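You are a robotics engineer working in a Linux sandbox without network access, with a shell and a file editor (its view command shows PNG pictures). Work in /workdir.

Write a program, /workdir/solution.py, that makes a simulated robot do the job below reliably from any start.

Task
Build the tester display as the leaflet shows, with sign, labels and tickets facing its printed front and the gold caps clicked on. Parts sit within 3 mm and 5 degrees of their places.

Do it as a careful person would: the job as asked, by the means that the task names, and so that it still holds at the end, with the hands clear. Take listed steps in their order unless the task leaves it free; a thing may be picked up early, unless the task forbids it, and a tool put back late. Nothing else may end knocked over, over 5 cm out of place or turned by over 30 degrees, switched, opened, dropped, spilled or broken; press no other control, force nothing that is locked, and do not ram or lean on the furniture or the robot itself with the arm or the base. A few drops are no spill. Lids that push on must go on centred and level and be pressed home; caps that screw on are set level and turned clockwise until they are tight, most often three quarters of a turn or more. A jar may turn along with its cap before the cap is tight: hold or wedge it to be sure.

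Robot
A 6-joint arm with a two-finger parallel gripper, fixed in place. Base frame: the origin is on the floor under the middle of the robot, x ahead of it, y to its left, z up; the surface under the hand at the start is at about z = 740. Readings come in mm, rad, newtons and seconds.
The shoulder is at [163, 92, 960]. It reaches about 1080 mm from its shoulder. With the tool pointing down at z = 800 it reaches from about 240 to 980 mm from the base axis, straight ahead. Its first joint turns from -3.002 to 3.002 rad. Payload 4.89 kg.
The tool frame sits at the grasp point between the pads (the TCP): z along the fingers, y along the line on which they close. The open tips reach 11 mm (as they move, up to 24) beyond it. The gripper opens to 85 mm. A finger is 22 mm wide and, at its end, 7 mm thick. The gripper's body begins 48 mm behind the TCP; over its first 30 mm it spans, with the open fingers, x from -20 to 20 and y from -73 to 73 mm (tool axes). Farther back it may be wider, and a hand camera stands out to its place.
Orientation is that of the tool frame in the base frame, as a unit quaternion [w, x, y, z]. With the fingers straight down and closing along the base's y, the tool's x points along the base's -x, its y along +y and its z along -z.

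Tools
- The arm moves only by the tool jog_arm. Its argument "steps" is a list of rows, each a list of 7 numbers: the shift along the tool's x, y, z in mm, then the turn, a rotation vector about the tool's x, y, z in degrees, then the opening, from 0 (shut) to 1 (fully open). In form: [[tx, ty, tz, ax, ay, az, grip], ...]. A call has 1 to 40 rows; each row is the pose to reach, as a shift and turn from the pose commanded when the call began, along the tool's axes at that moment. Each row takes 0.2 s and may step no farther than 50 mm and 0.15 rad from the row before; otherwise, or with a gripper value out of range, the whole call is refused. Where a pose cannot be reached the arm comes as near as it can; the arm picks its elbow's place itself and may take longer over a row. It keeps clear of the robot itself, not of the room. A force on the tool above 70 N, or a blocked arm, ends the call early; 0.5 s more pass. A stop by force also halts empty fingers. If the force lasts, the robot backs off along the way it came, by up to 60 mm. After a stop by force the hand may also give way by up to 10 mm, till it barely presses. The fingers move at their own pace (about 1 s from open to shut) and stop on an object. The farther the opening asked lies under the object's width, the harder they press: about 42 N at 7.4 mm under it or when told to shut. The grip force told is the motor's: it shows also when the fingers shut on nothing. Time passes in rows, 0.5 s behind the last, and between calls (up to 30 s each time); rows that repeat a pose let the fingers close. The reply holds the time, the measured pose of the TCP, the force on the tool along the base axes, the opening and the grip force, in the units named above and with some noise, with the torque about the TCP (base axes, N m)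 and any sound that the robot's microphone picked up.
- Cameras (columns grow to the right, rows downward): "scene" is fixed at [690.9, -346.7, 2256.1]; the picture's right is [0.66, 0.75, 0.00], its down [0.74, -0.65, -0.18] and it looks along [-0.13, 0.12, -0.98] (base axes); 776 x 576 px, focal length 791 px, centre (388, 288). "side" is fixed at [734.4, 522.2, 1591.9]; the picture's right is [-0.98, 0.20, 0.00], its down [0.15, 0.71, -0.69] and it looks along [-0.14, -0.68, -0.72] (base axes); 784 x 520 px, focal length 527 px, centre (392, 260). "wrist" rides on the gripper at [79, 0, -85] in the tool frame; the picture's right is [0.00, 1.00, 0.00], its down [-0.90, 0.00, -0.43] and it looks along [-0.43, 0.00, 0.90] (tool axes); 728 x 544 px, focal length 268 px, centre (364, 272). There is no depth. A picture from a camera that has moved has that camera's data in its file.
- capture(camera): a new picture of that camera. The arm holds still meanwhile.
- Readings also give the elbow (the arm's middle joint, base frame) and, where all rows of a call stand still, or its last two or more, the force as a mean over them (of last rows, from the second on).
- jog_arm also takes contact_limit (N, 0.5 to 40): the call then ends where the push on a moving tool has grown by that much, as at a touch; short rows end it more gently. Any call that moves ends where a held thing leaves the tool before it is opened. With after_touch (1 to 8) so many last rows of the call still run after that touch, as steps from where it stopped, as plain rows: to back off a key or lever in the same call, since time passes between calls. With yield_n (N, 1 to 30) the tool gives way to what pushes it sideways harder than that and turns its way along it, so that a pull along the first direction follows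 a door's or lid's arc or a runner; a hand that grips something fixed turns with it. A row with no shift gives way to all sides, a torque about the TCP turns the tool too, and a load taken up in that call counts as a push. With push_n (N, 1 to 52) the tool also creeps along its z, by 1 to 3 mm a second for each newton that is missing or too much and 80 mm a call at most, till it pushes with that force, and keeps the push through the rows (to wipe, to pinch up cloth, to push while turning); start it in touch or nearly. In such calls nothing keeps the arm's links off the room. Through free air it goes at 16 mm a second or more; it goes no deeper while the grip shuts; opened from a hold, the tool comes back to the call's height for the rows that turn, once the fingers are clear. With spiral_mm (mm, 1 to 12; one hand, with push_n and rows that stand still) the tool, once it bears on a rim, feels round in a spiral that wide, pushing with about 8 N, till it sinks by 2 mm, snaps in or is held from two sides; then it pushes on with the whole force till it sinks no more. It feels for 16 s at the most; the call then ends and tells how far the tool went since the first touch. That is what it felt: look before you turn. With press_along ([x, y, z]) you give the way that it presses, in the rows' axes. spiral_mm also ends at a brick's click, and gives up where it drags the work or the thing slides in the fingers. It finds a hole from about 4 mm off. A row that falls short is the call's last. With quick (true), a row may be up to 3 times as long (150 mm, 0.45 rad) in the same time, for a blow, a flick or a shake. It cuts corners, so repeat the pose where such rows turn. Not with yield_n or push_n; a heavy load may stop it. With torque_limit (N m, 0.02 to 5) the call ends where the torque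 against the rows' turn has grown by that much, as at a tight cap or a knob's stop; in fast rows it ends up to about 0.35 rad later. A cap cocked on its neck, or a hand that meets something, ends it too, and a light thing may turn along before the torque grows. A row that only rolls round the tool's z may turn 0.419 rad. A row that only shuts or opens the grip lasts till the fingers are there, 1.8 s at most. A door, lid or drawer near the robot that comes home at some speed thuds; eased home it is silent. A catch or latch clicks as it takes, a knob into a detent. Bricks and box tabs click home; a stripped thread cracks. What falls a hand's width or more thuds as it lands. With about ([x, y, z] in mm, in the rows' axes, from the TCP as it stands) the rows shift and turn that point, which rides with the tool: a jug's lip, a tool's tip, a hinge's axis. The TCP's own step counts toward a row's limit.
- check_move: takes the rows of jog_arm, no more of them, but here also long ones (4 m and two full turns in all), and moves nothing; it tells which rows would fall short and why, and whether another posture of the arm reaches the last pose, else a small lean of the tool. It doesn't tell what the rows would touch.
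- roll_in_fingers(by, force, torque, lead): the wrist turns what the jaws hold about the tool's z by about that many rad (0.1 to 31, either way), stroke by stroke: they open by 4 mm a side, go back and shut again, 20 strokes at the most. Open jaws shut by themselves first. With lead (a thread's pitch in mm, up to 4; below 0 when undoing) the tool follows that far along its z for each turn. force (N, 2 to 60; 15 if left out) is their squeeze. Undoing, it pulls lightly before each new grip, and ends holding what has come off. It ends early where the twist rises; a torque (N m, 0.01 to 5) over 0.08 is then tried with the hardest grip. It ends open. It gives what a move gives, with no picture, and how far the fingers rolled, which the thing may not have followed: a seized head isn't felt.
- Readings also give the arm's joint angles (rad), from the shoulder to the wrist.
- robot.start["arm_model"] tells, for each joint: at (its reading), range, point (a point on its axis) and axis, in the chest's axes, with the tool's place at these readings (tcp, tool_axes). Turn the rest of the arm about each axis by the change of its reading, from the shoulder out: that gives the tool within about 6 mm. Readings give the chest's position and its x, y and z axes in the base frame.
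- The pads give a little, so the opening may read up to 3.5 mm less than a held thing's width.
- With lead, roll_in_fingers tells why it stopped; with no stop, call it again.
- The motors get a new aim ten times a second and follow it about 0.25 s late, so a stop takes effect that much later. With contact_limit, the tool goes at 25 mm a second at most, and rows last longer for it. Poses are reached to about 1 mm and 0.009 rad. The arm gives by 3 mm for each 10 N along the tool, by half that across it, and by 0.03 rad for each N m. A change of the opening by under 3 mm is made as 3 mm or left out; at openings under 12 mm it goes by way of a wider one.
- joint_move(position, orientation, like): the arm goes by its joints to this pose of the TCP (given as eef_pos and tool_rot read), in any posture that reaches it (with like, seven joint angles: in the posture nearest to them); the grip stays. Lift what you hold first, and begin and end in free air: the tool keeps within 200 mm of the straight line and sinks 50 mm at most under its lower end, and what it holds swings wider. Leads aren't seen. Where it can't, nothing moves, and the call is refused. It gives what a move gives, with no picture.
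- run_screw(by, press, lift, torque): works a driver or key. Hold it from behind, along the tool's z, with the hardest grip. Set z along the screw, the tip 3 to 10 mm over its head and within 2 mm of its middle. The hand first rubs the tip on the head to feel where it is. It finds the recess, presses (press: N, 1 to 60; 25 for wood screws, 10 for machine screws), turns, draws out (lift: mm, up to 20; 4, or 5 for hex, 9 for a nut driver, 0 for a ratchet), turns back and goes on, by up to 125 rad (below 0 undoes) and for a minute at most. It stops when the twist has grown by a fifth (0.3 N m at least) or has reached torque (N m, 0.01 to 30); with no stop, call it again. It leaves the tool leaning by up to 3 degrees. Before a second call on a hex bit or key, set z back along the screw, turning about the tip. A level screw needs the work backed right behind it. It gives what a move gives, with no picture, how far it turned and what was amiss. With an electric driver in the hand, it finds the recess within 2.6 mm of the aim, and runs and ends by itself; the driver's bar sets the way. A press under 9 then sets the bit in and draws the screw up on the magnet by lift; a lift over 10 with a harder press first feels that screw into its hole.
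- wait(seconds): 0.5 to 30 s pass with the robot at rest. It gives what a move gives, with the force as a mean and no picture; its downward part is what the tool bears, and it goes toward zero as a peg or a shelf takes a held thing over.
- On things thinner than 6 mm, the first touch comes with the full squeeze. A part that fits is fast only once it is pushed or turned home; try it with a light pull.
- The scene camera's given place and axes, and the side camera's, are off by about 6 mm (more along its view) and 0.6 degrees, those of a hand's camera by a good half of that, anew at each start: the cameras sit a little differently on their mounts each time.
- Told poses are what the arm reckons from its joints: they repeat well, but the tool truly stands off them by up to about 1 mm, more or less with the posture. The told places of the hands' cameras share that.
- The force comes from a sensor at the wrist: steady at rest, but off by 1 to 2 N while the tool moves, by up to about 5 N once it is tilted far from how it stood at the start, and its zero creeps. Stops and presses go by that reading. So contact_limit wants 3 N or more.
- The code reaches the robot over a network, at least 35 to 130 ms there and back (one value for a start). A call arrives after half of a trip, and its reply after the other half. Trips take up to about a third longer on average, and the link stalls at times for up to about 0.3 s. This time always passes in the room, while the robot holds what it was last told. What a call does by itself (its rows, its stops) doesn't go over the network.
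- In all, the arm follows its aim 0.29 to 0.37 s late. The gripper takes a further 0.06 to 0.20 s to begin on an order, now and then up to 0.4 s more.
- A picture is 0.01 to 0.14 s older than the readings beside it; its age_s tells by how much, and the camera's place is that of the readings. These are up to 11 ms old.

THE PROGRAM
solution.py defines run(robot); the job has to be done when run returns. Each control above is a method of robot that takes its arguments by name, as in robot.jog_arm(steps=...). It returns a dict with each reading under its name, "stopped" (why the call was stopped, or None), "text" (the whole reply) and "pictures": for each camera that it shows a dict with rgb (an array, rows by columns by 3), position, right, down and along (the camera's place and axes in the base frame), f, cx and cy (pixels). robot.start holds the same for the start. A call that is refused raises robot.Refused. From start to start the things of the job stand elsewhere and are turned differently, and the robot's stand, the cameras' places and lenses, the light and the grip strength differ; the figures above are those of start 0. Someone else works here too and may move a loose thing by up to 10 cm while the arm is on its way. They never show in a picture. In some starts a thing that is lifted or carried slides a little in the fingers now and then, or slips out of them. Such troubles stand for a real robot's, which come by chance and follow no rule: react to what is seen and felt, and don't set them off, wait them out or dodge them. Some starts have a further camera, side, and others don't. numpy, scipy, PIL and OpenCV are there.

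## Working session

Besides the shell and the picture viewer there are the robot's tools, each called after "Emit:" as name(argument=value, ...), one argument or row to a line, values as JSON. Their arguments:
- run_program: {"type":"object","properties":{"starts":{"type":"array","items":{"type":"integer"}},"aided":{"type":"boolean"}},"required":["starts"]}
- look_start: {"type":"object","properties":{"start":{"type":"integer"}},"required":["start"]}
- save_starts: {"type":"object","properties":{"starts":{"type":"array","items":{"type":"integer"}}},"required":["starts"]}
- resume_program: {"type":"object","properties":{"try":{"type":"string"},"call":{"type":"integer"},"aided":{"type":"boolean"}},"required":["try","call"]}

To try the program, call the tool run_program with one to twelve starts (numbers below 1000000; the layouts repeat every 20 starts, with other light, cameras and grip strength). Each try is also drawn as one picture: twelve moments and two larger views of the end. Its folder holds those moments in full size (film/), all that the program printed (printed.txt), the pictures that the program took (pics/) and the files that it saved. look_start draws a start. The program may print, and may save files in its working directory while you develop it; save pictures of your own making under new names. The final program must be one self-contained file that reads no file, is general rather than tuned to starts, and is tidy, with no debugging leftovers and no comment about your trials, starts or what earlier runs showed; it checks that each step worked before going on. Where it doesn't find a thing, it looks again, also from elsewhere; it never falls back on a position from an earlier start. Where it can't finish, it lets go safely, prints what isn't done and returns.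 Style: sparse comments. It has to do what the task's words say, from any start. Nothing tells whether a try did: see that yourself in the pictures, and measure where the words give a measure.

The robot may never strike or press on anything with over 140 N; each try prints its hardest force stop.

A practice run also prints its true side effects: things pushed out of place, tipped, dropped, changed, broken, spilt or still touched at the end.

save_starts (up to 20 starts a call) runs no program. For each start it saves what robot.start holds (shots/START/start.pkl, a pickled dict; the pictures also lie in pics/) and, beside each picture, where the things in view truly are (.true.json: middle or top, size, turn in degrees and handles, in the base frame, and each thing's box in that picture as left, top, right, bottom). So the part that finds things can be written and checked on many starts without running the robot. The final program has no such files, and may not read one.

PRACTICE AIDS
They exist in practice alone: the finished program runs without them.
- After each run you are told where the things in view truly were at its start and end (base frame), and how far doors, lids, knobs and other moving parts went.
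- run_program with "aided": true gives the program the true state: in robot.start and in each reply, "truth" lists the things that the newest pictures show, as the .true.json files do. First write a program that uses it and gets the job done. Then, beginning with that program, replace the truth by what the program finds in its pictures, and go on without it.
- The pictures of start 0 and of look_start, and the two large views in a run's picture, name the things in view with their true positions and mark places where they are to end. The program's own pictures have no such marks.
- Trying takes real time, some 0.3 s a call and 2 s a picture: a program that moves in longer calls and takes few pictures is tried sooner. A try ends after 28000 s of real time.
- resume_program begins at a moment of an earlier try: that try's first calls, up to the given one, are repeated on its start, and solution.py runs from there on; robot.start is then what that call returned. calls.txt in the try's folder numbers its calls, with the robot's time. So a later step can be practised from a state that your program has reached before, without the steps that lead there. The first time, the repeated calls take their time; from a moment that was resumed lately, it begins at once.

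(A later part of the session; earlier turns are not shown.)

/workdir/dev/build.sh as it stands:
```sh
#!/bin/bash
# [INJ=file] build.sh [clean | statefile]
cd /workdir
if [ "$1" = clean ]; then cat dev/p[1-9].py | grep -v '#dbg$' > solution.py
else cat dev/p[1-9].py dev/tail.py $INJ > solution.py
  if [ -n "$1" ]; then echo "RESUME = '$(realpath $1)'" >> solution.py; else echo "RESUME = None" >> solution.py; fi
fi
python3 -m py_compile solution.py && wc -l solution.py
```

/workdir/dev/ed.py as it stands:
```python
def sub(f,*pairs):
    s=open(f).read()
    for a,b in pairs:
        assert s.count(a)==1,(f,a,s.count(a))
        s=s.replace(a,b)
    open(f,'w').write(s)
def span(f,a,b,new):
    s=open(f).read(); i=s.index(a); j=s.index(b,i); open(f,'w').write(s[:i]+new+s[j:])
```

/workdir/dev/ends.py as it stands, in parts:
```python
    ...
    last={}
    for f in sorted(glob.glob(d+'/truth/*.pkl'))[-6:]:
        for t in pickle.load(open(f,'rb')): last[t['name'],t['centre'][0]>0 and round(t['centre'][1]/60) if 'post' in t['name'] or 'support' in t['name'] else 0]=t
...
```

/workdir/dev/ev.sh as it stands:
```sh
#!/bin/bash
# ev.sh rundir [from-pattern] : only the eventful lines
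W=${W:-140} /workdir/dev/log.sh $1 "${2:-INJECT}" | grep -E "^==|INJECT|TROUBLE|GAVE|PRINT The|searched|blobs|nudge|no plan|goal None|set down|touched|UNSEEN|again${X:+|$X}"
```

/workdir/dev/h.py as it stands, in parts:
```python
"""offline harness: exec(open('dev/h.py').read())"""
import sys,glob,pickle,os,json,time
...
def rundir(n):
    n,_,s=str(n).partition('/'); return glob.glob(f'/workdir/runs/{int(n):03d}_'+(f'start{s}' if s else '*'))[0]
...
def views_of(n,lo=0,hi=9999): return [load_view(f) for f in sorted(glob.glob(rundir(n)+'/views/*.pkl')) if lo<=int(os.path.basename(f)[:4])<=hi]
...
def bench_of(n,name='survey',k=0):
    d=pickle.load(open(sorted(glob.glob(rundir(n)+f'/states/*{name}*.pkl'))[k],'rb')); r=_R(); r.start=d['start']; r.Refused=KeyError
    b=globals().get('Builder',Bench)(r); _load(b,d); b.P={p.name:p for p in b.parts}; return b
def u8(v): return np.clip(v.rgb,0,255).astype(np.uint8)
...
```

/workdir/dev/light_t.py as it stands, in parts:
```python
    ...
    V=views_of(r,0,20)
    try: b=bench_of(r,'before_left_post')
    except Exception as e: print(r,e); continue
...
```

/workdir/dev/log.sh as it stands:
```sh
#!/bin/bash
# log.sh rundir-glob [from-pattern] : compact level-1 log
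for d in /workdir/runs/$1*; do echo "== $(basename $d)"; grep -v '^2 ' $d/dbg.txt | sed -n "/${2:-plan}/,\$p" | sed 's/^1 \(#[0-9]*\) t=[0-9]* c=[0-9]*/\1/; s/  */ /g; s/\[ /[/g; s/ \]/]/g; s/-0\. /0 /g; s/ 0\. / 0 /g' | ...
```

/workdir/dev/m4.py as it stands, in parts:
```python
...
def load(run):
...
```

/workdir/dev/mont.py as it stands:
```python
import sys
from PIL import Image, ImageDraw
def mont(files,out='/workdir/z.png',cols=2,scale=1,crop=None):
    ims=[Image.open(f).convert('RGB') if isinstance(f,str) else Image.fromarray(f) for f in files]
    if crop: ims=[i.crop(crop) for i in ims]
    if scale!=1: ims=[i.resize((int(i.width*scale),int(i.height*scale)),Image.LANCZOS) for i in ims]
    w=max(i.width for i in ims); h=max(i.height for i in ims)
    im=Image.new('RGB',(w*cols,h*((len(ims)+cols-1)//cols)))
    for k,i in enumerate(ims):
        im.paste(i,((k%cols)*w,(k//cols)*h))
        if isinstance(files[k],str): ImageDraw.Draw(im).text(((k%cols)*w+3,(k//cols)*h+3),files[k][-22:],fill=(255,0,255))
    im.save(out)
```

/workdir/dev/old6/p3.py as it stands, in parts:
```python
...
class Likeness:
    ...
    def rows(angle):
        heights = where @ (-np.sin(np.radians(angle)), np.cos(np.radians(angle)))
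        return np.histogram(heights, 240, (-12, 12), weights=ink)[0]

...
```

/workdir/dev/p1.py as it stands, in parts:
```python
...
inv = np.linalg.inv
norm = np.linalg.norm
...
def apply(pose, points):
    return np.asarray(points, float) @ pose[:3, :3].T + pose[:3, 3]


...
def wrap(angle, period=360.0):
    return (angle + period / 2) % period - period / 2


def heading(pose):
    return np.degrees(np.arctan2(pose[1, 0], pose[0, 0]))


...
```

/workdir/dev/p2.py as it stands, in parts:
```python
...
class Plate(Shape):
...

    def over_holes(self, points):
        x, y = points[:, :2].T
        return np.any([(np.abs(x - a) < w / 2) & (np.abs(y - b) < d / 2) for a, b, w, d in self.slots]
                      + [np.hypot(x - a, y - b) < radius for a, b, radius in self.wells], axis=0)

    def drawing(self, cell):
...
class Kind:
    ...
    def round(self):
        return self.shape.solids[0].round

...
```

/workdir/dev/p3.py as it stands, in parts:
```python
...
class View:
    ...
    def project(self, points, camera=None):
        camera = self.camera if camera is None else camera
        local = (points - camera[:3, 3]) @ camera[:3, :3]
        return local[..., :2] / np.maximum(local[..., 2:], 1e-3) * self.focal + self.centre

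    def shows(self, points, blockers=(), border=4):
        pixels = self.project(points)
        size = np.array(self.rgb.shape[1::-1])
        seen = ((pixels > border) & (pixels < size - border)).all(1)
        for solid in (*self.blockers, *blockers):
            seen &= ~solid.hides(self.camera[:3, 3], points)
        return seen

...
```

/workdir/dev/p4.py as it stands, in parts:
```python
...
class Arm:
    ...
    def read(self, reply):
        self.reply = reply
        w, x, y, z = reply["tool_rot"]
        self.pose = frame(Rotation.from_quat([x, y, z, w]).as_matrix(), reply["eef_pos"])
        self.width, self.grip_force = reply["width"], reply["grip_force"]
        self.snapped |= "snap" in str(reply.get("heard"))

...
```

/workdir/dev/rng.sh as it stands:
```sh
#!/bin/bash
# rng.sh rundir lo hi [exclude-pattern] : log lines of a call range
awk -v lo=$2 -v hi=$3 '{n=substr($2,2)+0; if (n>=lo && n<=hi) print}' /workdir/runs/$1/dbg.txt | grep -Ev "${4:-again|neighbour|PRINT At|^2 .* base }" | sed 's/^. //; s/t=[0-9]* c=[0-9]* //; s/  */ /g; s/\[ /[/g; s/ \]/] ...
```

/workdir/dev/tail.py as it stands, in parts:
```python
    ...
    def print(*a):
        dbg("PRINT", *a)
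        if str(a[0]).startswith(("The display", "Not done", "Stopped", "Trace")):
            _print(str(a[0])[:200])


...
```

View /tmp/a.png

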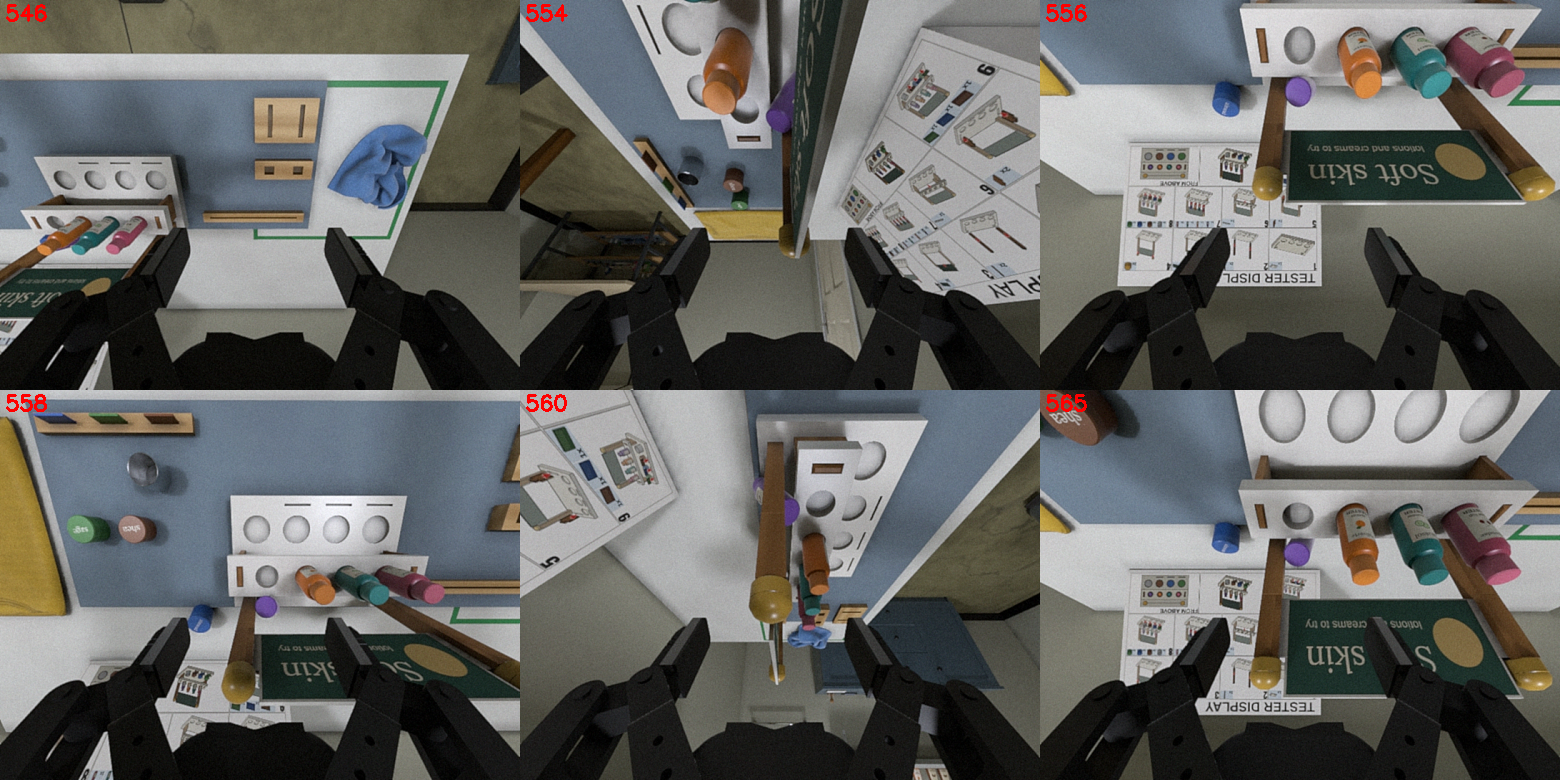

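```bash
cd /workdir; export OMP_NUM_THREADS=1 OPENBLAS_NUM_THREADS=1; L=2 NV=5 python3 dev/find_t.py 23/214:521 | cut -c1-150 | head -40
```

```text
  likely 0 [0.27] 180.00 [ 736.44 -160.78  781.76]
  likely 0 [0.24] 0.00 [ 736.09 -160.77  786.63]
  likely 1 [0.32] 174.30 [ 735.69 -160.18  781.79]
  likely 1 [0.31] 174.81 [ 736.01 -161.6   782.35]
  fit 173.22 0.86 0.14 -8.12
  fit 173.22 0.96 0.18 -8.12
  fit 6.78 1.06 0.15 -8.02
  fit 6.78 0.86 0.15 -8.02
  fit 3.84 0.60 0.20 -2.58
  fit 3.84 0.60 0.18 -2.58
  fit 176.16 0.67 0.20 -2.68
  fit 176.16 0.60 0.19 -2.68
  fit 173.18 0.96 0.18 -8.12
  fit 173.18 0.86 0.14 -8.12
  fit 6.82 0.86 0.15 -8.02
  fit 6.82 1.06 0.15 -8.02
  fit 173.25 0.86 0.14 -8.12
  fit 173.25 0.96 0.18 -8.12
  fit 6.75 1.06 0.15 -8.02
  fit 6.75 0.86 0.15 -8.02
  fit 173.17 0.96 0.18 -8.12
  fit 6.83 0.86 0.15 -8.02
searched green ticket [-100.66  -10.97   37.6 ] 176.16 0.54
marks green ticket [-0.03 -0.28 -0.20 -0.19]
23/214:521 green ticket 5v 10s share 0.54 tilt 176 at [-101.  -11.   38.]
```

View /tmp/a.png

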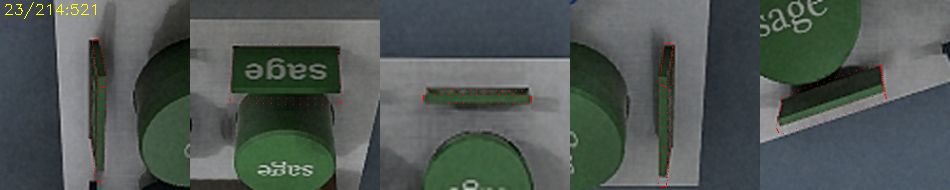

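```bash
cd /workdir; export OMP_NUM_THREADS=1 OPENBLAS_NUM_THREADS=1; grep -n "over_holes\|clear_of_ground" dev/p?.py | cut -c1-160; python3 - <<'E'
exec(open('/workdir/dev/ed.py').read())
sub('dev/p2.py',("""    def over_holes(self, points):
        x, y = points[:, :2].T
        return np.any([(np.abs(x - a) < w / 2) & (np.abs(y - b) < d / 2) for a, b, w, d in self.slots]
                      + [np.hypot(x - a, y - b) < radius for a, b, radius in self.wells], axis=0)
""","""    def over_holes(self, points, margin=1.5):
        x, y = points[:, :2].T
        return np.any([np.maximum(np.abs(x - a) - w / 2, np.abs(y - b) - d / 2) < margin for a, b, w, d in self.slots]
                      + [np.hypot(x - a, y - b) - radius < margin for a, b, radius in self.wells], axis=0)
"""))
E
python3 dev/find_t.py 23/214:521 23/214:621 | cut -c1-150; python3 - <<'E'
import json; d=json.load(open('/workdir/dev/sets.json')); print({k:len(v.split()) for k,v in d.items()})
E
```

```text
dev/p2.py:24:    def over_holes(self, points):
dev/p5.py:52:    def clear_of_ground(self, points):
dev/p5.py:55:        base = np.where(BASE.over_holes(on_base), on_base[:, 2] + 18, BASE.distance(on_base))
dev/p5.py:360:        floor = next(z for z in self.mat[2, 3] + np.arange(-10, 30) if self.clear_of_ground(under + z * UP).max() > 0)
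dev/p5.py:373:            rests = gap(skin, about + self.floors(), 9) < 4 and self.clear_of_ground(skin).min() > -3
23/214:521 green ticket 5v 9s share 0.77 tilt 7 at [-101.  -11.   32.]
23/214:621 green ticket 5v 9s share 0.77 tilt 7 at [-101.  -11.   32.]
{'true': 24, 'false': 12, 'new': 26}
```

```bash
cd /workdir; export OMP_NUM_THREADS=1 OPENBLAS_NUM_THREADS=1; timeout 560 python3 dev/find_t.py true false | cut -c1-110; python3 - <<'E'
import numpy as np
r=np.random.default_rng(5)
s="MAX_CALLS = 1700\nINJECT = {\n"+"".join(f" {k}: {[(c+' ticket',round(float(r.uniform(.1,.98)),2)) for c in ('green','blue','brown')]},\n" for k in range(152,164))+"}\n"
open('/workdir/dev/inject6.py','w').write(s); print(s[:300])
E
```

```text
18/0:71 left post 5v 16s share 0.97 tilt 94 true 94 err [-0.5 -1.  -0.2]
18/21:395 right cap 5v 8s share 0.73 tilt 88 at [-214. -101.   13.]
18/7:232 right support 5v 8s share 0.84 tilt 90 true 90 err [1.3 0.  0. ]
18/7:605 green ticket 5v 10s share 0.99 tilt 90 true 90 err [0.6 0.  0.8]
19/1:69 left post 5v 17s share 0.97 tilt 82 true 82 err [1.  1.3 0.2]
19/1:156 sign 5v 18s share 0.88 tilt 108 true 108 err [1.  1.4 0.2]
19/1:1408 right support 5v 6s share 0.63 tilt 80 true 80 err [-0.2  1.4 -0.6]
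19/1:1627 green pot 5v 7s share 0.92 tilt 0 true 0 err [ 0.8  0.8 -0.2]
19/1:1811 green ticket 5v 10s share 1.04 tilt 90 true 90 err [1.2 0.5 0.3]
19/2:120 sign 5v 17s share 0.88 tilt 110 true 108 err [0.3 1.7 0.8]
19/3:117 sign 5v 17s share 0.99 tilt 89 true 90 err [ 0.2 -0.1  0.7]
19/3:300 sign 5v 11s share 0.00
19/3:641 pink tester 4v 9s share 0.76 tilt 90 true 90 err [0.1 0.4 0.3]
19/3:1752 brown ticket 5v 10s share 1.06 tilt 90 true 90 err [-0.5  0.4  0.8]
19/3:1815 brown ticket 5v 8s share 0.84 tilt 10 true 12 err [ 0.4 -0.1 -0.3]
19/4:118 right post 5v 19s share 0.90 tilt 94 true 94 err [ 0.8  0.4 -0. ]
19/4:274 left support 5v 8s share 0.80 tilt 90 true 90 err [-0.5  1.   0.1]
19/5:200 right cap 3v 5s share 0.78 tilt 89 at [157.  86.  12.]
19/5:554 right cap 4v 6s share 0.85 tilt 88 at [17. 93. 39.]
19/5:840 right cap 5v 7s share 0.80 tilt 121 at [ -8. 129.  38.]
19/5:1701 steel cup 4v 10s share 0.96 tilt 90 at [ 95. -65.  21.]
19/6:115 sign 5v 19s share 0.93 tilt 90 true 90 err [ 0.6 -0.3  0.8]
19/6:147 sign 5v 18s share 0.91 tilt 90 true 90 err [ 0.5 -0.5  0.7]
19/5:230 right cap 4v 7s share 0.71 tilt 89 at [162.  40.  12.]
19/1:618 left cap 5v 5s share 0.00
19/1:673 left cap 5v 7s share 0.00
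19/1:837 left cap 5v 5s share 0.00
19/5:282 right cap 5v 6s share 0.00
19/5:390 right cap 5v 5s share 0.00
19/5:1419 steel cup 5v 13s share 0.00
19/5:1430 steel cup 5v 11s share 0.00
19/5:1491 steel cup 5v 12s share 0.00
19/5:1500 steel cup 4v 9s share 0.10 tilt 90 at [262. -91.  21.]
19/5:1803 steel cup 5v 9s share 0.00
19/5:1850 steel cup 4v 11s share 0.92 tilt 91 at [ 95. -64.  21.]
19/4:88 right post 5v 22s share 0.58 tilt 0 true 0 err [-57.8  28.8  18.8]
MAX_CALLS = 1700
INJECT = {
 152: [('green ticket', 0.81), ('blue ticket', 0.81), ('brown ticket', 0.55)],
 153: [('green ticket', 0.35), ('blue ticket', 0.15), ('brown ticket', 0.44)],
 154: [('green ticket', 0.46), ('blue ticket', 0.14), ('brown ticket', 0.14)],
 155: [('green ticket', 0.98), ('bl
```

```bash
cd /workdir; INJ=dev/inject6.py dev/build.sh; python3 -c "import ast;ast.parse(open('solution.py').read())"
```

```text
2603 solution.py
```

Emit:
run_program(
  starts=[152,153,154,155,156,157,158,159,160,161,162,163],
  aided=true,
)

```text
start 152: the program ran to its end; ended at 2281 s after 1177 calls; force stops 1, the hardest at 70 N; side effects: none; picture: runs/033_start152/film.png
truly, at the start (base frame, mm): shelf support middle [786.0, 1.0, 796.0], turned -135.0 degrees; grooved post middle [853.0, -66.0, 862.0], turned -135.0 degrees; shelf support middle [744.0, -41.0, 796.0], turned -135.0 degrees; grooved post middle [811.0, -108.0, 862.0], turned -135.0 degrees; display shelf middle [481.0, -300.0, 758.0], turned -147.0 degrees; header sign middle [873.0, -220.0, 797.0], turned -135.0 degrees; pink tester middle [418.0, -663.0, 793.0], turned -127.0 degrees; teal tester middle [510.0, -571.0, 793.0], turned -147.0 degrees; orange tester middle [372.0, -709.0, 793.0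], turned -120.0 degrees; purple tester middle [464.0, -617.0, 793.0], turned -141.0 degrees; green cream pot middle [348.0, -653.0, 767.0], turned -148.0 degrees; green name ticket middle [266.0, -469.0, 767.0], turned -135.0 degrees; blue cream pot middle [365.0, -448.0, 767.0], turned 127.0 degrees; blue name ticket middle [213.0, -522.0, 767.0], turned -135.0 degrees; brown cream pot middle [312.0, -499.0, 767.0], turned -45.0 degrees; brown name ticket middle [320.0, -416.0, 767.0], turned -135.0 degrees
truly, at the end (base frame, mm): shelf support middle [715.0, -320.0, 800.0], turned -135.0 degrees; grooved post middle [591.0, -514.0, 866.0], turned 45.0 degrees; shelf support middle [549.0, -487.0, 800.0], turned -135.0 degrees; grooved post middle [743.0, -363.0, 866.0], turned -135.0 degrees; display shelf middle [632.0, -403.0, 832.0], turned -135.0 degrees; header sign middle [667.0, -438.0, 951.0], turned -135.0 degrees; pink tester middle [689.0, -346.0, 873.0], turned -136.0 degrees; teal tester middle [651.0, -384.0, 873.0], turned -133.0 degrees; orange tester middle [613.0, -422.0, 873.0], turned -136.0 degrees; purple tester middle [575.0, -461.0, 873.0], turned -137.0 degrees; green cream pot middle [656.0, -292.0, 785.0], turned -135.0 degrees; green name ticket middle [630.0, -266.0, 781.0], turned -135.0 degrees; blue cream pot middle [610.0, -336.0, 785.0], turned -135.0 degrees; blue name ticket middle [582.0, -313.0, 785.0], turned -135.0 degrees; brown cream pot middle [565.0, -381.0, 785.0], turned -135.0 degrees; brown name ticket middle [540.0, -356.0, 781.0], turned -134.0 degrees
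The display is built.

start 153: the program ran to its end; ended at 1881 s after 1026 calls; force stops 0; side effects: none; picture: runs/033_start153/film.png
truly, at the start (base frame, mm): shelf support middle [786.0, 72.0, 796.0], turned -135.0 degrees; grooved post middle [853.0, 5.0, 862.0], turned -135.0 degrees; shelf support middle [744.0, 30.0, 796.0], turned -135.0 degrees; grooved post middle [811.0, -37.0, 862.0], turned -135.0 degrees; display shelf middle [513.0, -168.0, 758.0], turned -156.0 degrees; header sign middle [873.0, -149.0, 797.0], turned -135.0 degrees; pink tester middle [414.0, -604.0, 793.0], turned 82.0 degrees; teal tester middle [511.0, -501.0, 793.0], turned -147.0 degrees; orange tester middle [373.0, -639.0, 793.0], turned -120.0 degrees; purple tester middle [465.0, -547.0, 793.0], turned -141.0 degrees; green cream pot middle [354.0, -401.0, 767.0], turned 142.0 degrees; green name ticket middle [267.0, -398.0, 767.0], turned -135.0 degrees; blue cream pot middle [464.0, -651.0, 762.0], turned 15.0 degrees; blue name ticket middle [214.0, -451.0, 767.0], turned -135.0 degrees; brown cream pot middle [311.0, -474.0, 767.0], turned -129.0 degrees; brown name ticket middle [320.0, -345.0, 767.0], turned -135.0 degrees
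truly, at the end (base frame, mm): shelf support middle [716.0, -249.0, 800.0], turned -135.0 degrees; grooved post middle [592.0, -444.0, 866.0], turned 46.0 degrees; shelf support middle [549.0, -416.0, 800.0], turned -135.0 degrees; grooved post middle [743.0, -292.0, 866.0], turned -135.0 degrees; display shelf middle [632.0, -333.0, 832.0], turned -135.0 degrees; header sign middle [667.0, -368.0, 951.0], turned -135.0 degrees; pink tester middle [691.0, -276.0, 873.0], turned -134.0 degrees; teal tester middle [652.0, -314.0, 873.0], turned -135.0 degrees; orange tester middle [613.0, -352.0, 873.0], turned -136.0 degrees; purple tester middle [575.0, -389.0, 873.0], turned -136.0 degrees; green cream pot middle [656.0, -220.0, 785.0], turned -135.0 degrees; green name ticket middle [630.0, -195.0, 781.0], turned -134.0 degrees; blue cream pot middle [612.0, -266.0, 785.0], turned -135.0 degrees; blue name ticket middle [585.0, -239.0, 781.0], turned -134.0 degrees; brown cream pot middle [566.0, -311.0, 785.0], turned -135.0 degrees; brown name ticket middle [540.0, -284.0, 781.0], turned -134.0 degrees
The display is built.

start 154: the program ran to its end; ended at 1871 s after 1020 calls; force stops 0; side effects: none; picture: runs/033_start154/film.png
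truly, at the start (base frame, mm): shelf support middle [892.0, 107.0, 796.0], turned -135.0 degrees; grooved post middle [960.0, 40.0, 862.0], turned -135.0 degrees; shelf support middle [850.0, 65.0, 796.0], turned -135.0 degrees; grooved post middle [917.0, -2.0, 862.0], turned -135.0 degrees; display shelf middle [602.0, -161.0, 758.0], turned -133.0 degrees; header sign middle [979.0, -113.0, 797.0], turned -135.0 degrees; pink tester middle [508.0, -561.0, 793.0], turned 125.0 degrees; teal tester middle [617.0, -465.0, 793.0], turned -147.0 degrees; orange tester middle [479.0, -603.0, 793.0], turned -120.0 degrees; purple tester middle [571.0, -511.0, 793.0], turned -141.0 degrees; green cream pot middle [371.0, -418.0, 767.0], turned 135.0 degrees; green name ticket middle [373.0, -363.0, 767.0], turned -135.0 degrees; blue cream pot middle [542.0, -405.0, 767.0], turned -131.0 degrees; blue name ticket middle [320.0, -416.0, 767.0], turned -135.0 degrees; brown cream pot middle [507.0, -470.0, 767.0], turned 44.0 degrees; brown name ticket middle [426.0, -310.0, 767.0], turned -135.0 degrees
truly, at the end (base frame, mm): shelf support middle [822.0, -214.0, 800.0], turned -135.0 degrees; grooved post middle [698.0, -408.0, 866.0], turned 45.0 degrees; shelf support middle [655.0, -381.0, 800.0], turned -135.0 degrees; grooved post middle [850.0, -256.0, 866.0], turned -135.0 degrees; display shelf middle [739.0, -297.0, 832.0], turned -135.0 degrees; header sign middle [773.0, -332.0, 951.0], turned -135.0 degrees; pink tester middle [796.0, -241.0, 873.0], turned -133.0 degrees; teal tester middle [759.0, -279.0, 873.0], turned -134.0 degrees; orange tester middle [720.0, -317.0, 873.0], turned -136.0 degrees; purple tester middle [681.0, -355.0, 873.0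], turned -137.0 degrees; green cream pot middle [763.0, -185.0, 785.0], turned -136.0 degrees; green name ticket middle [736.0, -159.0, 781.0], turned -134.0 degrees; blue cream pot middle [718.0, -231.0, 785.0], turned -135.0 degrees; blue name ticket middle [691.0, -204.0, 781.0], turned -134.0 degrees; brown cream pot middle [673.0, -276.0, 785.0], turned -135.0 degrees; brown name ticket middle [645.0, -250.0, 781.0], turned -134.0 degrees
The display is built.

start 155: the program ran to its end; ended at 2951 s after 1367 calls; force stops 0; side effects: none; picture: runs/033_start155/film.png
truly, at the start (base frame, mm): shelf support middle [786.0, 72.0, 796.0], turned -135.0 degrees; grooved post middle [853.0, 5.0, 862.0], turned -135.0 degrees; shelf support middle [744.0, 30.0, 796.0], turned -135.0 degrees; grooved post middle [811.0, -37.0, 862.0], turned -135.0 degrees; display shelf middle [496.0, -197.0, 758.0], turned -134.0 degrees; header sign middle [873.0, -149.0, 797.0], turned -135.0 degrees; pink tester middle [419.0, -593.0, 793.0], turned -127.0 degrees; teal tester middle [519.0, -511.0, 793.0], turned 146.0 degrees; orange tester middle [375.0, -658.0, 793.0], turned -170.0 degrees; purple tester middle [465.0, -547.0, 793.0], turned -141.0 degrees; green cream pot middle [279.0, -450.0, 767.0], turned 29.0 degrees; green name ticket middle [267.0, -398.0, 767.0], turned -135.0 degrees; blue cream pot middle [473.0, -640.0, 762.0], turned -43.0 degrees; blue name ticket middle [214.0, -451.0, 767.0], turned -135.0 degrees; brown cream pot middle [406.0, -513.0, 767.0], turned 176.0 degrees; brown name ticket middle [320.0, -345.0, 767.0], turned -135.0 degrees
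truly, at the end (base frame, mm): shelf support middle [715.0, -249.0, 800.0], turned -135.0 degrees; grooved post middle [743.0, -292.0, 866.0], turned -136.0 degrees; shelf support middle [549.0, -416.0, 800.0], turned -135.0 degrees; grooved post middle [591.0, -444.0, 866.0], turned 45.0 degrees; display shelf middle [633.0, -333.0, 832.0], turned -135.0 degrees; header sign middle [667.0, -368.0, 951.0], turned -135.0 degrees; pink tester middle [690.0, -276.0, 873.0], turned -133.0 degrees; teal tester middle [651.0, -314.0, 873.0], turned -138.0 degrees; orange tester middle [613.0, -352.0, 873.0], turned -137.0 degrees; purple tester middle [576.0, -390.0, 873.0], turned -137.0 degrees; green cream pot middle [656.0, -221.0, 785.0], turned -136.0 degrees; green name ticket middle [594.0, -106.0, 769.0], turned -41.0 degrees; blue cream pot middle [610.0, -266.0, 785.0], turned -135.0 degrees; blue name ticket middle [585.0, -240.0, 781.0], turned -134.0 degrees; brown cream pot middle [565.0, -311.0, 785.0], turned -135.0 degrees; brown name ticket middle [539.0, -285.0, 781.0], turned -134.0 degrees
The display is built.

start 156: the program ran to its end; ended at 2541 s after 1172 calls; force stops 0; side effects: none; picture: runs/033_start156/film.png
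truly, at the start (base frame, mm): shelf support middle [822.0, 178.0, 796.0], turned -135.0 degrees; grooved post middle [889.0, 111.0, 862.0], turned -135.0 degrees; shelf support middle [779.0, 136.0, 796.0], turned -135.0 degrees; grooved post middle [846.0, 68.0, 862.0], turned -135.0 degrees; display shelf middle [532.0, -91.0, 758.0], turned -134.0 degrees; header sign middle [908.0, -43.0, 797.0], turned -135.0 degrees; pink tester middle [442.0, -480.0, 793.0], turned 21.0 degrees; teal tester middle [546.0, -395.0, 793.0], turned -147.0 degrees; orange tester middle [408.0, -533.0, 793.0], turned -120.0 degrees; purple tester middle [500.0, -441.0, 793.0], turned -141.0 degrees; green cream pot middle [362.0, -444.0, 767.0], turned -128.0 degrees; green name ticket middle [302.0, -292.0, 767.0], turned -135.0 degrees; blue cream pot middle [450.0, -589.0, 762.0], turned -132.0 degrees; blue name ticket middle [249.0, -345.0, 767.0], turned -135.0 degrees; brown cream pot middle [456.0, -367.0, 767.0], turned 64.0 degrees; brown name ticket middle [355.0, -239.0, 767.0], turned -135.0 degrees
truly, at the end (base frame, mm): shelf support middle [751.0, -143.0, 800.0], turned -135.0 degrees; grooved post middle [627.0, -338.0, 866.0], turned 45.0 degrees; shelf support middle [584.0, -310.0, 800.0], turned -135.0 degrees; grooved post middle [779.0, -186.0, 866.0], turned -135.0 degrees; display shelf middle [668.0, -227.0, 832.0], turned -135.0 degrees; header sign middle [703.0, -262.0, 951.0], turned -135.0 degrees; pink tester middle [725.0, -170.0, 873.0], turned -133.0 degrees; teal tester middle [687.0, -207.0, 873.0], turned -135.0 degrees; orange tester middle [649.0, -246.0, 873.0], turned -135.0 degrees; purple tester middle [611.0, -284.0, 873.0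], turned -135.0 degrees; green cream pot middle [692.0, -115.0, 785.0], turned -135.0 degrees; green name ticket middle [666.0, -88.0, 781.0], turned -134.0 degrees; blue cream pot middle [646.0, -160.0, 785.0], turned -135.0 degrees; blue name ticket middle [623.0, -130.0, 787.0], turned -136.0 degrees; brown cream pot middle [601.0, -206.0, 785.0], turned -134.0 degrees; brown name ticket middle [575.0, -179.0, 781.0], turned -134.0 degrees
The display is built.

start 157: the program ran to its end; ended at 1503 s after 785 calls; force stops 0; side effects: none; picture: runs/033_start157/film.png
truly, at the start (base frame, mm): shelf support middle [822.0, 107.0, 796.0], turned -135.0 degrees; grooved post middle [889.0, 40.0, 862.0], turned -135.0 degrees; shelf support middle [779.0, 65.0, 796.0], turned -135.0 degrees; grooved post middle [846.0, -2.0, 862.0], turned -135.0 degrees; display shelf middle [532.0, -161.0, 758.0], turned -133.0 degrees; header sign middle [908.0, -113.0, 797.0], turned -135.0 degrees; pink tester middle [463.0, -572.0, 793.0], turned -109.0 degrees; teal tester middle [546.0, -465.0, 793.0], turned -147.0 degrees; orange tester middle [408.0, -603.0, 793.0], turned -120.0 degrees; purple tester middle [500.0, -511.0, 793.0], turned -141.0 degrees; green cream pot middle [338.0, -478.0, 767.0], turned 5.0 degrees; green name ticket middle [302.0, -363.0, 767.0], turned -135.0 degrees; blue cream pot middle [464.0, -386.0, 767.0], turned -57.0 degrees; blue name ticket middle [249.0, -416.0, 767.0], turned -135.0 degrees; brown cream pot middle [429.0, -489.0, 767.0], turned -15.0 degrees; brown name ticket middle [355.0, -310.0, 767.0], turned -135.0 degrees
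truly, at the end (base frame, mm): shelf support middle [751.0, -214.0, 800.0], turned -135.0 degrees; grooved post middle [779.0, -257.0, 866.0], turned -135.0 degrees; shelf support middle [584.0, -380.0, 800.0], turned -135.0 degrees; grooved post middle [627.0, -409.0, 866.0], turned 45.0 degrees; display shelf middle [668.0, -297.0, 832.0], turned -135.0 degrees; header sign middle [703.0, -332.0, 951.0], turned -135.0 degrees; pink tester middle [726.0, -240.0, 873.0], turned -135.0 degrees; teal tester middle [687.0, -279.0, 873.0], turned -135.0 degrees; orange tester middle [649.0, -317.0, 873.0], turned -134.0 degrees; purple tester middle [611.0, -355.0, 873.0], turned -136.0 degrees; green cream pot middle [692.0, -186.0, 785.0], turned -135.0 degrees; green name ticket middle [665.0, -159.0, 781.0], turned -134.0 degrees; blue cream pot middle [647.0, -231.0, 785.0], turned -135.0 degrees; blue name ticket middle [620.0, -205.0, 781.0], turned -134.0 degrees; brown cream pot middle [601.0, -277.0, 785.0], turned -134.0 degrees; brown name ticket middle [575.0, -250.0, 781.0], turned -134.0 degrees
The display is built.

start 158: the program ran to its end; ended at 1329 s after 739 calls; force stops 0; side effects: none; picture: runs/033_start158/film.png
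truly, at the start (base frame, mm): shelf support middle [892.0, -34.0, 796.0], turned -135.0 degrees; grooved post middle [960.0, -101.0, 862.0], turned -135.0 degrees; shelf support middle [850.0, -77.0, 796.0], turned -135.0 degrees; grooved post middle [917.0, -144.0, 862.0], turned -135.0 degrees; display shelf middle [602.0, -303.0, 758.0], turned -134.0 degrees; header sign middle [979.0, -255.0, 797.0], turned -135.0 degrees; pink tester middle [525.0, -699.0, 793.0], turned -127.0 degrees; teal tester middle [616.0, -607.0, 793.0], turned -147.0 degrees; orange tester middle [479.0, -745.0, 793.0], turned -120.0 degrees; purple tester middle [570.0, -653.0, 793.0], turned -141.0 degrees; green cream pot middle [349.0, -587.0, 767.0], turned -65.0 degrees; green name ticket middle [373.0, -504.0, 767.0], turned -135.0 degrees; blue cream pot middle [565.0, -559.0, 767.0], turned -17.0 degrees; blue name ticket middle [319.0, -557.0, 767.0], turned -135.0 degrees; brown cream pot middle [457.0, -673.0, 767.0], turned -114.0 degrees; brown name ticket middle [426.0, -451.0, 767.0], turned -135.0 degrees
truly, at the end (base frame, mm): shelf support middle [822.0, -355.0, 800.0], turned -135.0 degrees; grooved post middle [850.0, -398.0, 866.0], turned -135.0 degrees; shelf support middle [654.0, -522.0, 800.0], turned -135.0 degrees; grooved post middle [698.0, -550.0, 866.0], turned 45.0 degrees; display shelf middle [738.0, -439.0, 832.0], turned -135.0 degrees; header sign middle [774.0, -474.0, 951.0], turned -135.0 degrees; pink tester middle [797.0, -382.0, 873.0], turned -134.0 degrees; teal tester middle [758.0, -419.0, 873.0], turned -133.0 degrees; orange tester middle [720.0, -458.0, 873.0], turned -137.0 degrees; purple tester middle [680.0, -496.0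, 873.0], turned -136.0 degrees; green cream pot middle [763.0, -326.0, 785.0], turned -135.0 degrees; green name ticket middle [736.0, -300.0, 781.0], turned -134.0 degrees; blue cream pot middle [718.0, -372.0, 785.0], turned -134.0 degrees; blue name ticket middle [691.0, -346.0, 781.0], turned -134.0 degrees; brown cream pot middle [672.0, -417.0, 785.0], turned -135.0 degrees; brown name ticket middle [646.0, -391.0, 781.0], turned -134.0 degrees
The display is built.

start 159: the program ran to its end; ended at 2992 s after 1363 calls; force stops 0; side effects: none; picture: runs/033_start159/film.png
truly, at the start (base frame, mm): shelf support middle [857.0, 143.0, 796.0], turned -135.0 degrees; grooved post middle [924.0, 75.0, 862.0], turned -135.0 degrees; shelf support middle [815.0, 100.0, 796.0], turned -135.0 degrees; grooved post middle [882.0, 33.0, 862.0], turned -135.0 degrees; display shelf middle [554.0, -168.0, 758.0], turned 44.0 degrees; header sign middle [943.0, -78.0, 797.0], turned -135.0 degrees; pink tester middle [504.0, -520.0, 793.0], turned 98.0 degrees; teal tester middle [581.0, -430.0, 793.0], turned -147.0 degrees; orange tester middle [448.0, -554.0, 793.0], turned 173.0 degrees; purple tester middle [535.0, -476.0, 793.0], turned -141.0 degrees; green cream pot middle [462.0, -428.0, 767.0], turned -142.0 degrees; green name ticket middle [337.0, -327.0, 767.0], turned -135.0 degrees; blue cream pot middle [367.0, -520.0, 767.0], turned 37.0 degrees; blue name ticket middle [284.0, -380.0, 767.0], turned -135.0 degrees; brown cream pot middle [394.0, -344.0, 767.0], turned 52.0 degrees; brown name ticket middle [390.0, -274.0, 767.0], turned -135.0 degrees
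truly, at the end (base frame, mm): shelf support middle [786.0, -178.0, 800.0], turned -135.0 degrees; grooved post middle [814.0, -221.0, 866.0], turned -135.0 degrees; shelf support middle [619.0, -345.0, 800.0], turned -135.0 degrees; grooved post middle [662.0, -373.0, 866.0], turned 45.0 degrees; display shelf middle [702.0, -262.0, 832.0], turned 45.0 degrees; header sign middle [738.0, -297.0, 951.0], turned -135.0 degrees; pink tester middle [760.0, -205.0, 873.0], turned -134.0 degrees; teal tester middle [722.0, -243.0, 873.0], turned -138.0 degrees; orange tester middle [684.0, -281.0, 873.0], turned -133.0 degrees; purple tester middle [645.0, -320.0, 873.0], turned -135.0 degrees; green cream pot middle [727.0, -151.0, 785.0], turned -135.0 degrees; green name ticket middle [701.0, -124.0, 781.0], turned -134.0 degrees; blue cream pot middle [682.0, -196.0, 785.0], turned -135.0 degrees; blue name ticket middle [659.0, -165.0, 790.0], turned -135.0 degrees; brown cream pot middle [636.0, -241.0, 785.0], turned -135.0 degrees; brown name ticket middle [610.0, -215.0, 781.0], turned -134.0 degrees
The display is built.

start 160: the program ran to its end; ended at 2521 s after 1196 calls; force stops 0; side effects: none; picture: runs/033_start160/film.png
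truly, at the start (base frame, mm): shelf support middle [786.0, 143.0, 796.0], turned -135.0 degrees; grooved post middle [853.0, 76.0, 862.0], turned -135.0 degrees; shelf support middle [744.0, 100.0, 796.0], turned -135.0 degrees; grooved post middle [811.0, 33.0, 862.0], turned -135.0 degrees; display shelf middle [491.0, -184.0, 758.0], turned -134.0 degrees; header sign middle [873.0, -78.0, 797.0], turned -135.0 degrees; pink tester middle [419.0, -522.0, 793.0], turned -127.0 degrees; teal tester middle [511.0, -430.0, 793.0], turned -147.0 degrees; orange tester middle [373.0, -568.0, 793.0], turned -120.0 degrees; purple tester middle [465.0, -476.0, 793.0], turned -141.0 degrees; green cream pot middle [299.0, -414.0, 767.0], turned 32.0 degrees; green name ticket middle [267.0, -327.0, 767.0], turned -135.0 degrees; blue cream pot middle [444.0, -594.0, 762.0], turned 81.0 degrees; blue name ticket middle [214.0, -380.0, 767.0], turned -135.0 degrees; brown cream pot middle [359.0, -474.0, 767.0], turned 76.0 degrees; brown name ticket middle [320.0, -274.0, 767.0], turned -135.0 degrees
truly, at the end (base frame, mm): shelf support middle [716.0, -178.0, 800.0], turned -135.0 degrees; grooved post middle [744.0, -221.0, 866.0], turned -135.0 degrees; shelf support middle [549.0, -345.0, 800.0], turned -135.0 degrees; grooved post middle [591.0, -373.0, 866.0], turned 45.0 degrees; display shelf middle [632.0, -262.0, 832.0], turned -135.0 degrees; header sign middle [668.0, -296.0, 951.0], turned -135.0 degrees; pink tester middle [690.0, -205.0, 873.0], turned -135.0 degrees; teal tester middle [652.0, -244.0, 873.0], turned -136.0 degrees; orange tester middle [613.0, -282.0, 873.0], turned -135.0 degrees; purple tester middle [575.0, -320.0, 873.0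], turned -135.0 degrees; green cream pot middle [657.0, -150.0, 785.0], turned -136.0 degrees; green name ticket middle [630.0, -124.0, 781.0], turned -134.0 degrees; blue cream pot middle [612.0, -195.0, 785.0], turned -135.0 degrees; blue name ticket middle [584.0, -168.0, 785.0], turned -136.0 degrees; brown cream pot middle [566.0, -240.0, 785.0], turned -136.0 degrees; brown name ticket middle [540.0, -214.0, 781.0], turned -134.0 degrees
The display is built.

start 161: the program ran to its end; ended at 2307 s after 1142 calls; force stops 0; side effects: none; picture: runs/033_start161/film.png
truly, at the start (base frame, mm): shelf support middle [822.0, 107.0, 796.0], turned -135.0 degrees; grooved post middle [889.0, 40.0, 862.0], turned -135.0 degrees; shelf support middle [779.0, 65.0, 796.0], turned -135.0 degrees; grooved post middle [846.0, -2.0, 862.0], turned -135.0 degrees; display shelf middle [532.0, -161.0, 758.0], turned -134.0 degrees; header sign middle [908.0, -113.0, 797.0], turned -135.0 degrees; pink tester middle [454.0, -557.0, 793.0], turned -127.0 degrees; teal tester middle [527.0, -466.0, 793.0], turned -61.0 degrees; orange tester middle [408.0, -603.0, 793.0], turned -120.0 degrees; purple tester middle [500.0, -511.0, 793.0], turned -141.0 degrees; green cream pot middle [389.0, -499.0, 767.0], turned -149.0 degrees; green name ticket middle [302.0, -363.0, 767.0], turned -135.0 degrees; blue cream pot middle [551.0, -555.0, 763.0], turned 62.0 degrees; blue name ticket middle [249.0, -416.0, 767.0], turned -135.0 degrees; brown cream pot middle [447.0, -420.0, 767.0], turned -64.0 degrees; brown name ticket middle [355.0, -310.0, 767.0], turned -135.0 degrees
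truly, at the end (base frame, mm): shelf support middle [751.0, -214.0, 800.0], turned -135.0 degrees; grooved post middle [779.0, -256.0, 866.0], turned -136.0 degrees; shelf support middle [584.0, -381.0, 800.0], turned -135.0 degrees; grooved post middle [627.0, -409.0, 866.0], turned 44.0 degrees; display shelf middle [668.0, -298.0, 832.0], turned -135.0 degrees; header sign middle [703.0, -333.0, 951.0], turned -135.0 degrees; pink tester middle [725.0, -241.0, 873.0], turned -135.0 degrees; teal tester middle [687.0, -279.0, 873.0], turned -136.0 degrees; orange tester middle [649.0, -317.0, 873.0], turned -136.0 degrees; purple tester middle [611.0, -355.0, 873.0], turned -135.0 degrees; green cream pot middle [692.0, -186.0, 785.0], turned -135.0 degrees; green name ticket middle [665.0, -160.0, 781.0], turned -134.0 degrees; blue cream pot middle [646.0, -231.0, 785.0], turned -135.0 degrees; blue name ticket middle [618.0, -208.0, 785.0], turned -134.0 degrees; brown cream pot middle [601.0, -276.0, 785.0], turned -135.0 degrees; brown name ticket middle [575.0, -250.0, 781.0], turned -134.0 degrees
The display is built.

start 162: the program ran to its end; ended at 2694 s after 811 calls; force stops 0; side effects: none; picture: runs/033_start162/film.png
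truly, at the start (base frame, mm): shelf support middle [786.0, 72.0, 796.0], turned -135.0 degrees; grooved post middle [853.0, 5.0, 862.0], turned -135.0 degrees; shelf support middle [744.0, 30.0, 796.0], turned -135.0 degrees; grooved post middle [811.0, -37.0, 862.0], turned -135.0 degrees; display shelf middle [455.0, -230.0, 758.0], turned 31.0 degrees; header sign middle [873.0, -149.0, 797.0], turned -135.0 degrees; pink tester middle [428.0, -610.0, 793.0], turned -83.0 degrees; teal tester middle [519.0, -518.0, 793.0], turned -36.0 degrees; orange tester middle [373.0, -639.0, 793.0], turned -120.0 degrees; purple tester middle [465.0, -547.0, 793.0], turned -141.0 degrees; green cream pot middle [327.0, -550.0, 767.0], turned -128.0 degrees; green name ticket middle [267.0, -398.0, 767.0], turned -135.0 degrees; blue cream pot middle [436.0, -441.0, 767.0], turned -131.0 degrees; blue name ticket middle [214.0, -451.0, 767.0], turned -135.0 degrees; brown cream pot middle [284.0, -478.0, 767.0], turned 180.0 degrees; brown name ticket middle [320.0, -345.0, 767.0], turned -135.0 degrees
truly, at the end (base frame, mm): shelf support middle [786.0, 72.0, 796.0], turned -135.0 degrees; grooved post middle [743.0, -292.0, 866.0], turned -135.0 degrees; shelf support middle [744.0, 30.0, 796.0], turned -135.0 degrees; grooved post middle [591.0, -443.0, 866.0], turned 45.0 degrees; display shelf middle [455.0, -230.0, 758.0], turned 31.0 degrees; header sign middle [595.0, -294.0, 776.0], turned -134.0 degrees; pink tester middle [428.0, -610.0, 793.0], turned -83.0 degrees; teal tester middle [519.0, -518.0, 793.0], turned -36.0 degrees; orange tester middle [373.0, -639.0, 793.0], turned -120.0 degrees; purple tester middle [465.0, -547.0, 793.0], turned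 -141.0 degrees; green cream pot middle [327.0, -550.0, 767.0], turned -128.0 degrees; green name ticket middle [267.0, -398.0, 767.0], turned -135.0 degrees; blue cream pot middle [436.0, -441.0, 767.0], turned -131.0 degrees; blue name ticket middle [214.0, -451.0, 767.0], turned -135.0 degrees; brown cream pot middle [284.0, -478.0, 767.0], turned 180.0 degrees; brown name ticket middle [320.0, -345.0, 767.0], turned -135.0 degrees
Not done: the left cap hasn't clicked; the right cap is not in its place; the left support is not in its place; the right support is not in its place; the shelf is not in its place; the pink tester is
  File "solution.py", line 2375, in see_to
    self.mend(part, part.flaw)
    ~~~~~~~~~^^^^^^^^^^^^^^^^^
  File "solution.py", line 2328, in mend
    sign = self.part_of(SIGN)
  File "solution.py", line 1226, in part_of
    return next(part for part in self.parts if part.kind is kind)
StopIteration

start 163: the program ran to its end; ended at 1295 s after 684 calls; force stops 0; side effects: none; picture: runs/033_start163/film.png
truly, at the start (base frame, mm): shelf support middle [786.0, 72.0, 796.0], turned -135.0 degrees; grooved post middle [853.0, 5.0, 862.0], turned -135.0 degrees; shelf support middle [744.0, 30.0, 796.0], turned -135.0 degrees; grooved post middle [811.0, -38.0, 862.0], turned -135.0 degrees; display shelf middle [518.0, -218.0, 758.0], turned -137.0 degrees; header sign middle [873.0, -149.0, 797.0], turned -135.0 degrees; pink tester middle [418.0, -593.0, 793.0], turned -127.0 degrees; teal tester middle [522.0, -515.0, 793.0], turned 70.0 degrees; orange tester middle [373.0, -639.0, 793.0], turned -120.0 degrees; purple tester middle [464.0, -547.0, 793.0], turned -141.0 degrees; green cream pot middle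 [327.0, -550.0, 767.0], turned -128.0 degrees; green name ticket middle [266.0, -398.0, 767.0], turned -135.0 degrees; blue cream pot middle [370.0, -366.0, 767.0], turned 128.0 degrees; blue name ticket middle [213.0, -451.0, 767.0], turned -135.0 degrees; brown cream pot middle [408.0, -513.0, 767.0], turned 145.0 degrees; brown name ticket middle [320.0, -345.0, 767.0], turned -135.0 degrees
truly, at the end (base frame, mm): shelf support middle [715.0, -249.0, 800.0], turned -135.0 degrees; grooved post middle [591.0, -444.0, 866.0], turned 46.0 degrees; shelf support middle [549.0, -416.0, 800.0], turned -135.0 degrees; grooved post middle [744.0, -292.0, 866.0], turned -135.0 degrees; display shelf middle [632.0, -333.0, 832.0], turned -135.0 degrees; header sign middle [667.0, -368.0, 951.0], turned -135.0 degrees; pink tester middle [689.0, -276.0, 873.0], turned -135.0 degrees; teal tester middle [651.0, -314.0, 873.0], turned -136.0 degrees; orange tester middle [614.0, -353.0, 873.0], turned -134.0 degrees; purple tester middle [575.0, -391.0, 873.0], turned -135.0 degrees; green cream pot middle [656.0, -221.0, 785.0], turned -135.0 degrees; green name ticket middle [630.0, -195.0, 781.0], turned -134.0 degrees; blue cream pot middle [611.0, -266.0, 785.0], turned -135.0 degrees; blue name ticket middle [585.0, -240.0, 781.0], turned -134.0 degrees; brown cream pot middle [565.0, -311.0, 785.0], turned -135.0 degrees; brown name ticket middle [539.0, -285.0, 781.0], turned -134.0 degrees
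The display is built.
```

```bash
cd /workdir; dev/build.sh clean; for s in 152 156 159 160 161; do echo "== $s"; dev/ev.sh 033_start$s "#" | cut -c1-140 | awk '/INJECTED blue ticket/{f=1} /INJECTED brown/{f=0} f' | grep -v "blobs\|again\|injected drop\|no plan blue ticket 1$" | uniq -f1 | head -14; done
```

```text
2387 solution.py
== 152
#701 INJECTED blue ticket [374.3 -125.84 76.13 -127.34 127.22 -0.]
#753 TROUBLE the blue ticket isn't to be found
#1008 GAVE UP the blue ticket can't be put in its place
== 156
#607 INJECTED blue ticket [374.45 -126.73 76.87 -127.27 127.28 -0.]
#670 TROUBLE the blue ticket isn't to be found
#991 GAVE UP the blue ticket can't be put in its place
== 159
#853 INJECTED blue ticket [373.93 -125.36 76.02 126.8 -127.69 0.17]
#927 TROUBLE the blue ticket isn't to be found
#1270 GAVE UP the blue ticket can't be put in its place
== 160
#657 INJECTED blue ticket [373.47 -126.35 77.36 126.74 -127.52 -0.14]
#731 TROUBLE the blue ticket isn't to be found
#757 searched blue ticket [-546.82 28.14 -3.63] 91.71 0.33
#813 TROUBLE the blue ticket isn't to be found
#1092 GAVE UP the blue ticket can't be put in its place
== 161
#639 INJECTED blue ticket [373.97 -125.67 76.07 -127.5 126.91 -0.07]
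#691 TROUBLE the blue ticket isn't to be found
#968 GAVE UP the blue ticket can't be put in its place
```

```bash
cd /workdir; export OMP_NUM_THREADS=1 OPENBLAS_NUM_THREADS=1; dev/rng.sh 033_start152 701 753 | grep -v " jog \|travel" | cut -c1-170 | head -20; cat > dev/crops.py <<'E'
"""crops.py name run/start:lo:hi ... : crops around a part's true place in the saved views"""
exec(open('dev/h.py').read())
LEVEL=0; rows=[]
for a in sys.argv[2:]:
    r,lo,hi=a.split(':'); lo,hi=int(lo),int(hi); b=bench_of(r,'before_left_post')
    T=[t for f in sorted(glob.glob(rundir(r)+'/truth/*.pkl')) if lo<=int(os.path.basename(f)[:4])<=hi for t in pickle.load(open(f,'rb')) if sys.argv[1] in t['name']]
    t=T[-1]; c=np.array(t['centre'],float); print(a,'base',apply(inv(b.base),c).round(1),'yaw',round(wrap(t['yaw']-heading(b.mat))),'tilt',t['tilt'])
    vs=sorted((v for v in views_of(r,lo,hi) if v.shows(c[None])[0]),key=lambda v:norm(v.camera[:3,3]-c))[:int(os.environ.get('N',6))]; ims=[]
    for v in vs:
        S=float(os.environ.get('S',55))*268/norm(v.camera[:3,3]-c); px=v.project(c)
        M=np.float32([[120/S,0,120-px[0]*120/S],[0,120/S,120-px[1]*120/S]]); im=cv2.warpAffine(u8(v),M,(240,240),flags=cv2.INTER_CUBIC)
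        cv2.putText(im,f'{r}:{v.n}',(3,14),0,.5,(255,0,0),1); ims.append(im)
    rows.append(np.hstack((ims+[ims[0]*0]*9)[:int(os.environ.get('N',6))]))
cv2.imwrite('/tmp/a.png',np.vstack(rows)[...,::-1])
E
python3 dev/crops.py "blue name" 33/152:702:760 33/156:608:680 33/159:854:930 33/160:658:735 33/161:640:695
```

```text
#701 INJECTED blue ticket [374.3 -125.84 76.13 -127.34 127.22 -0.]
#701 TROUBLE a move stopped (injected drop)
#718 located blue ticket [406.8 242.25 3.38 0 0 -9.33] 0.30
#718 marks blue ticket [0.00 0.00 0.00 0.00]
#718 blobs [[0.73 [-36. -12. 39.]]]
#742 located blue ticket [406.88 242.41 3.13 0 0 -9.65] 0.29
#742 marks blue ticket [0.00 0.00 0.00 0.00]
#742 blobs [[0.19 [-31. -12. 37.]]]
33/152:702:760 base [-27.5 -76.8   9.5] yaw 0 tilt 14
33/156:608:680 base [-32.6 -79.7   5.7] yaw 0 tilt 4
33/159:854:930 base [-37.9 -77.2  15.1] yaw 0 tilt 68
33/160:658:735 base [-31.8 -79.5  10.3] yaw -1 tilt 14
33/161:640:695 base [-24.6 -78.6  10.8] yaw -2 tilt 17
```

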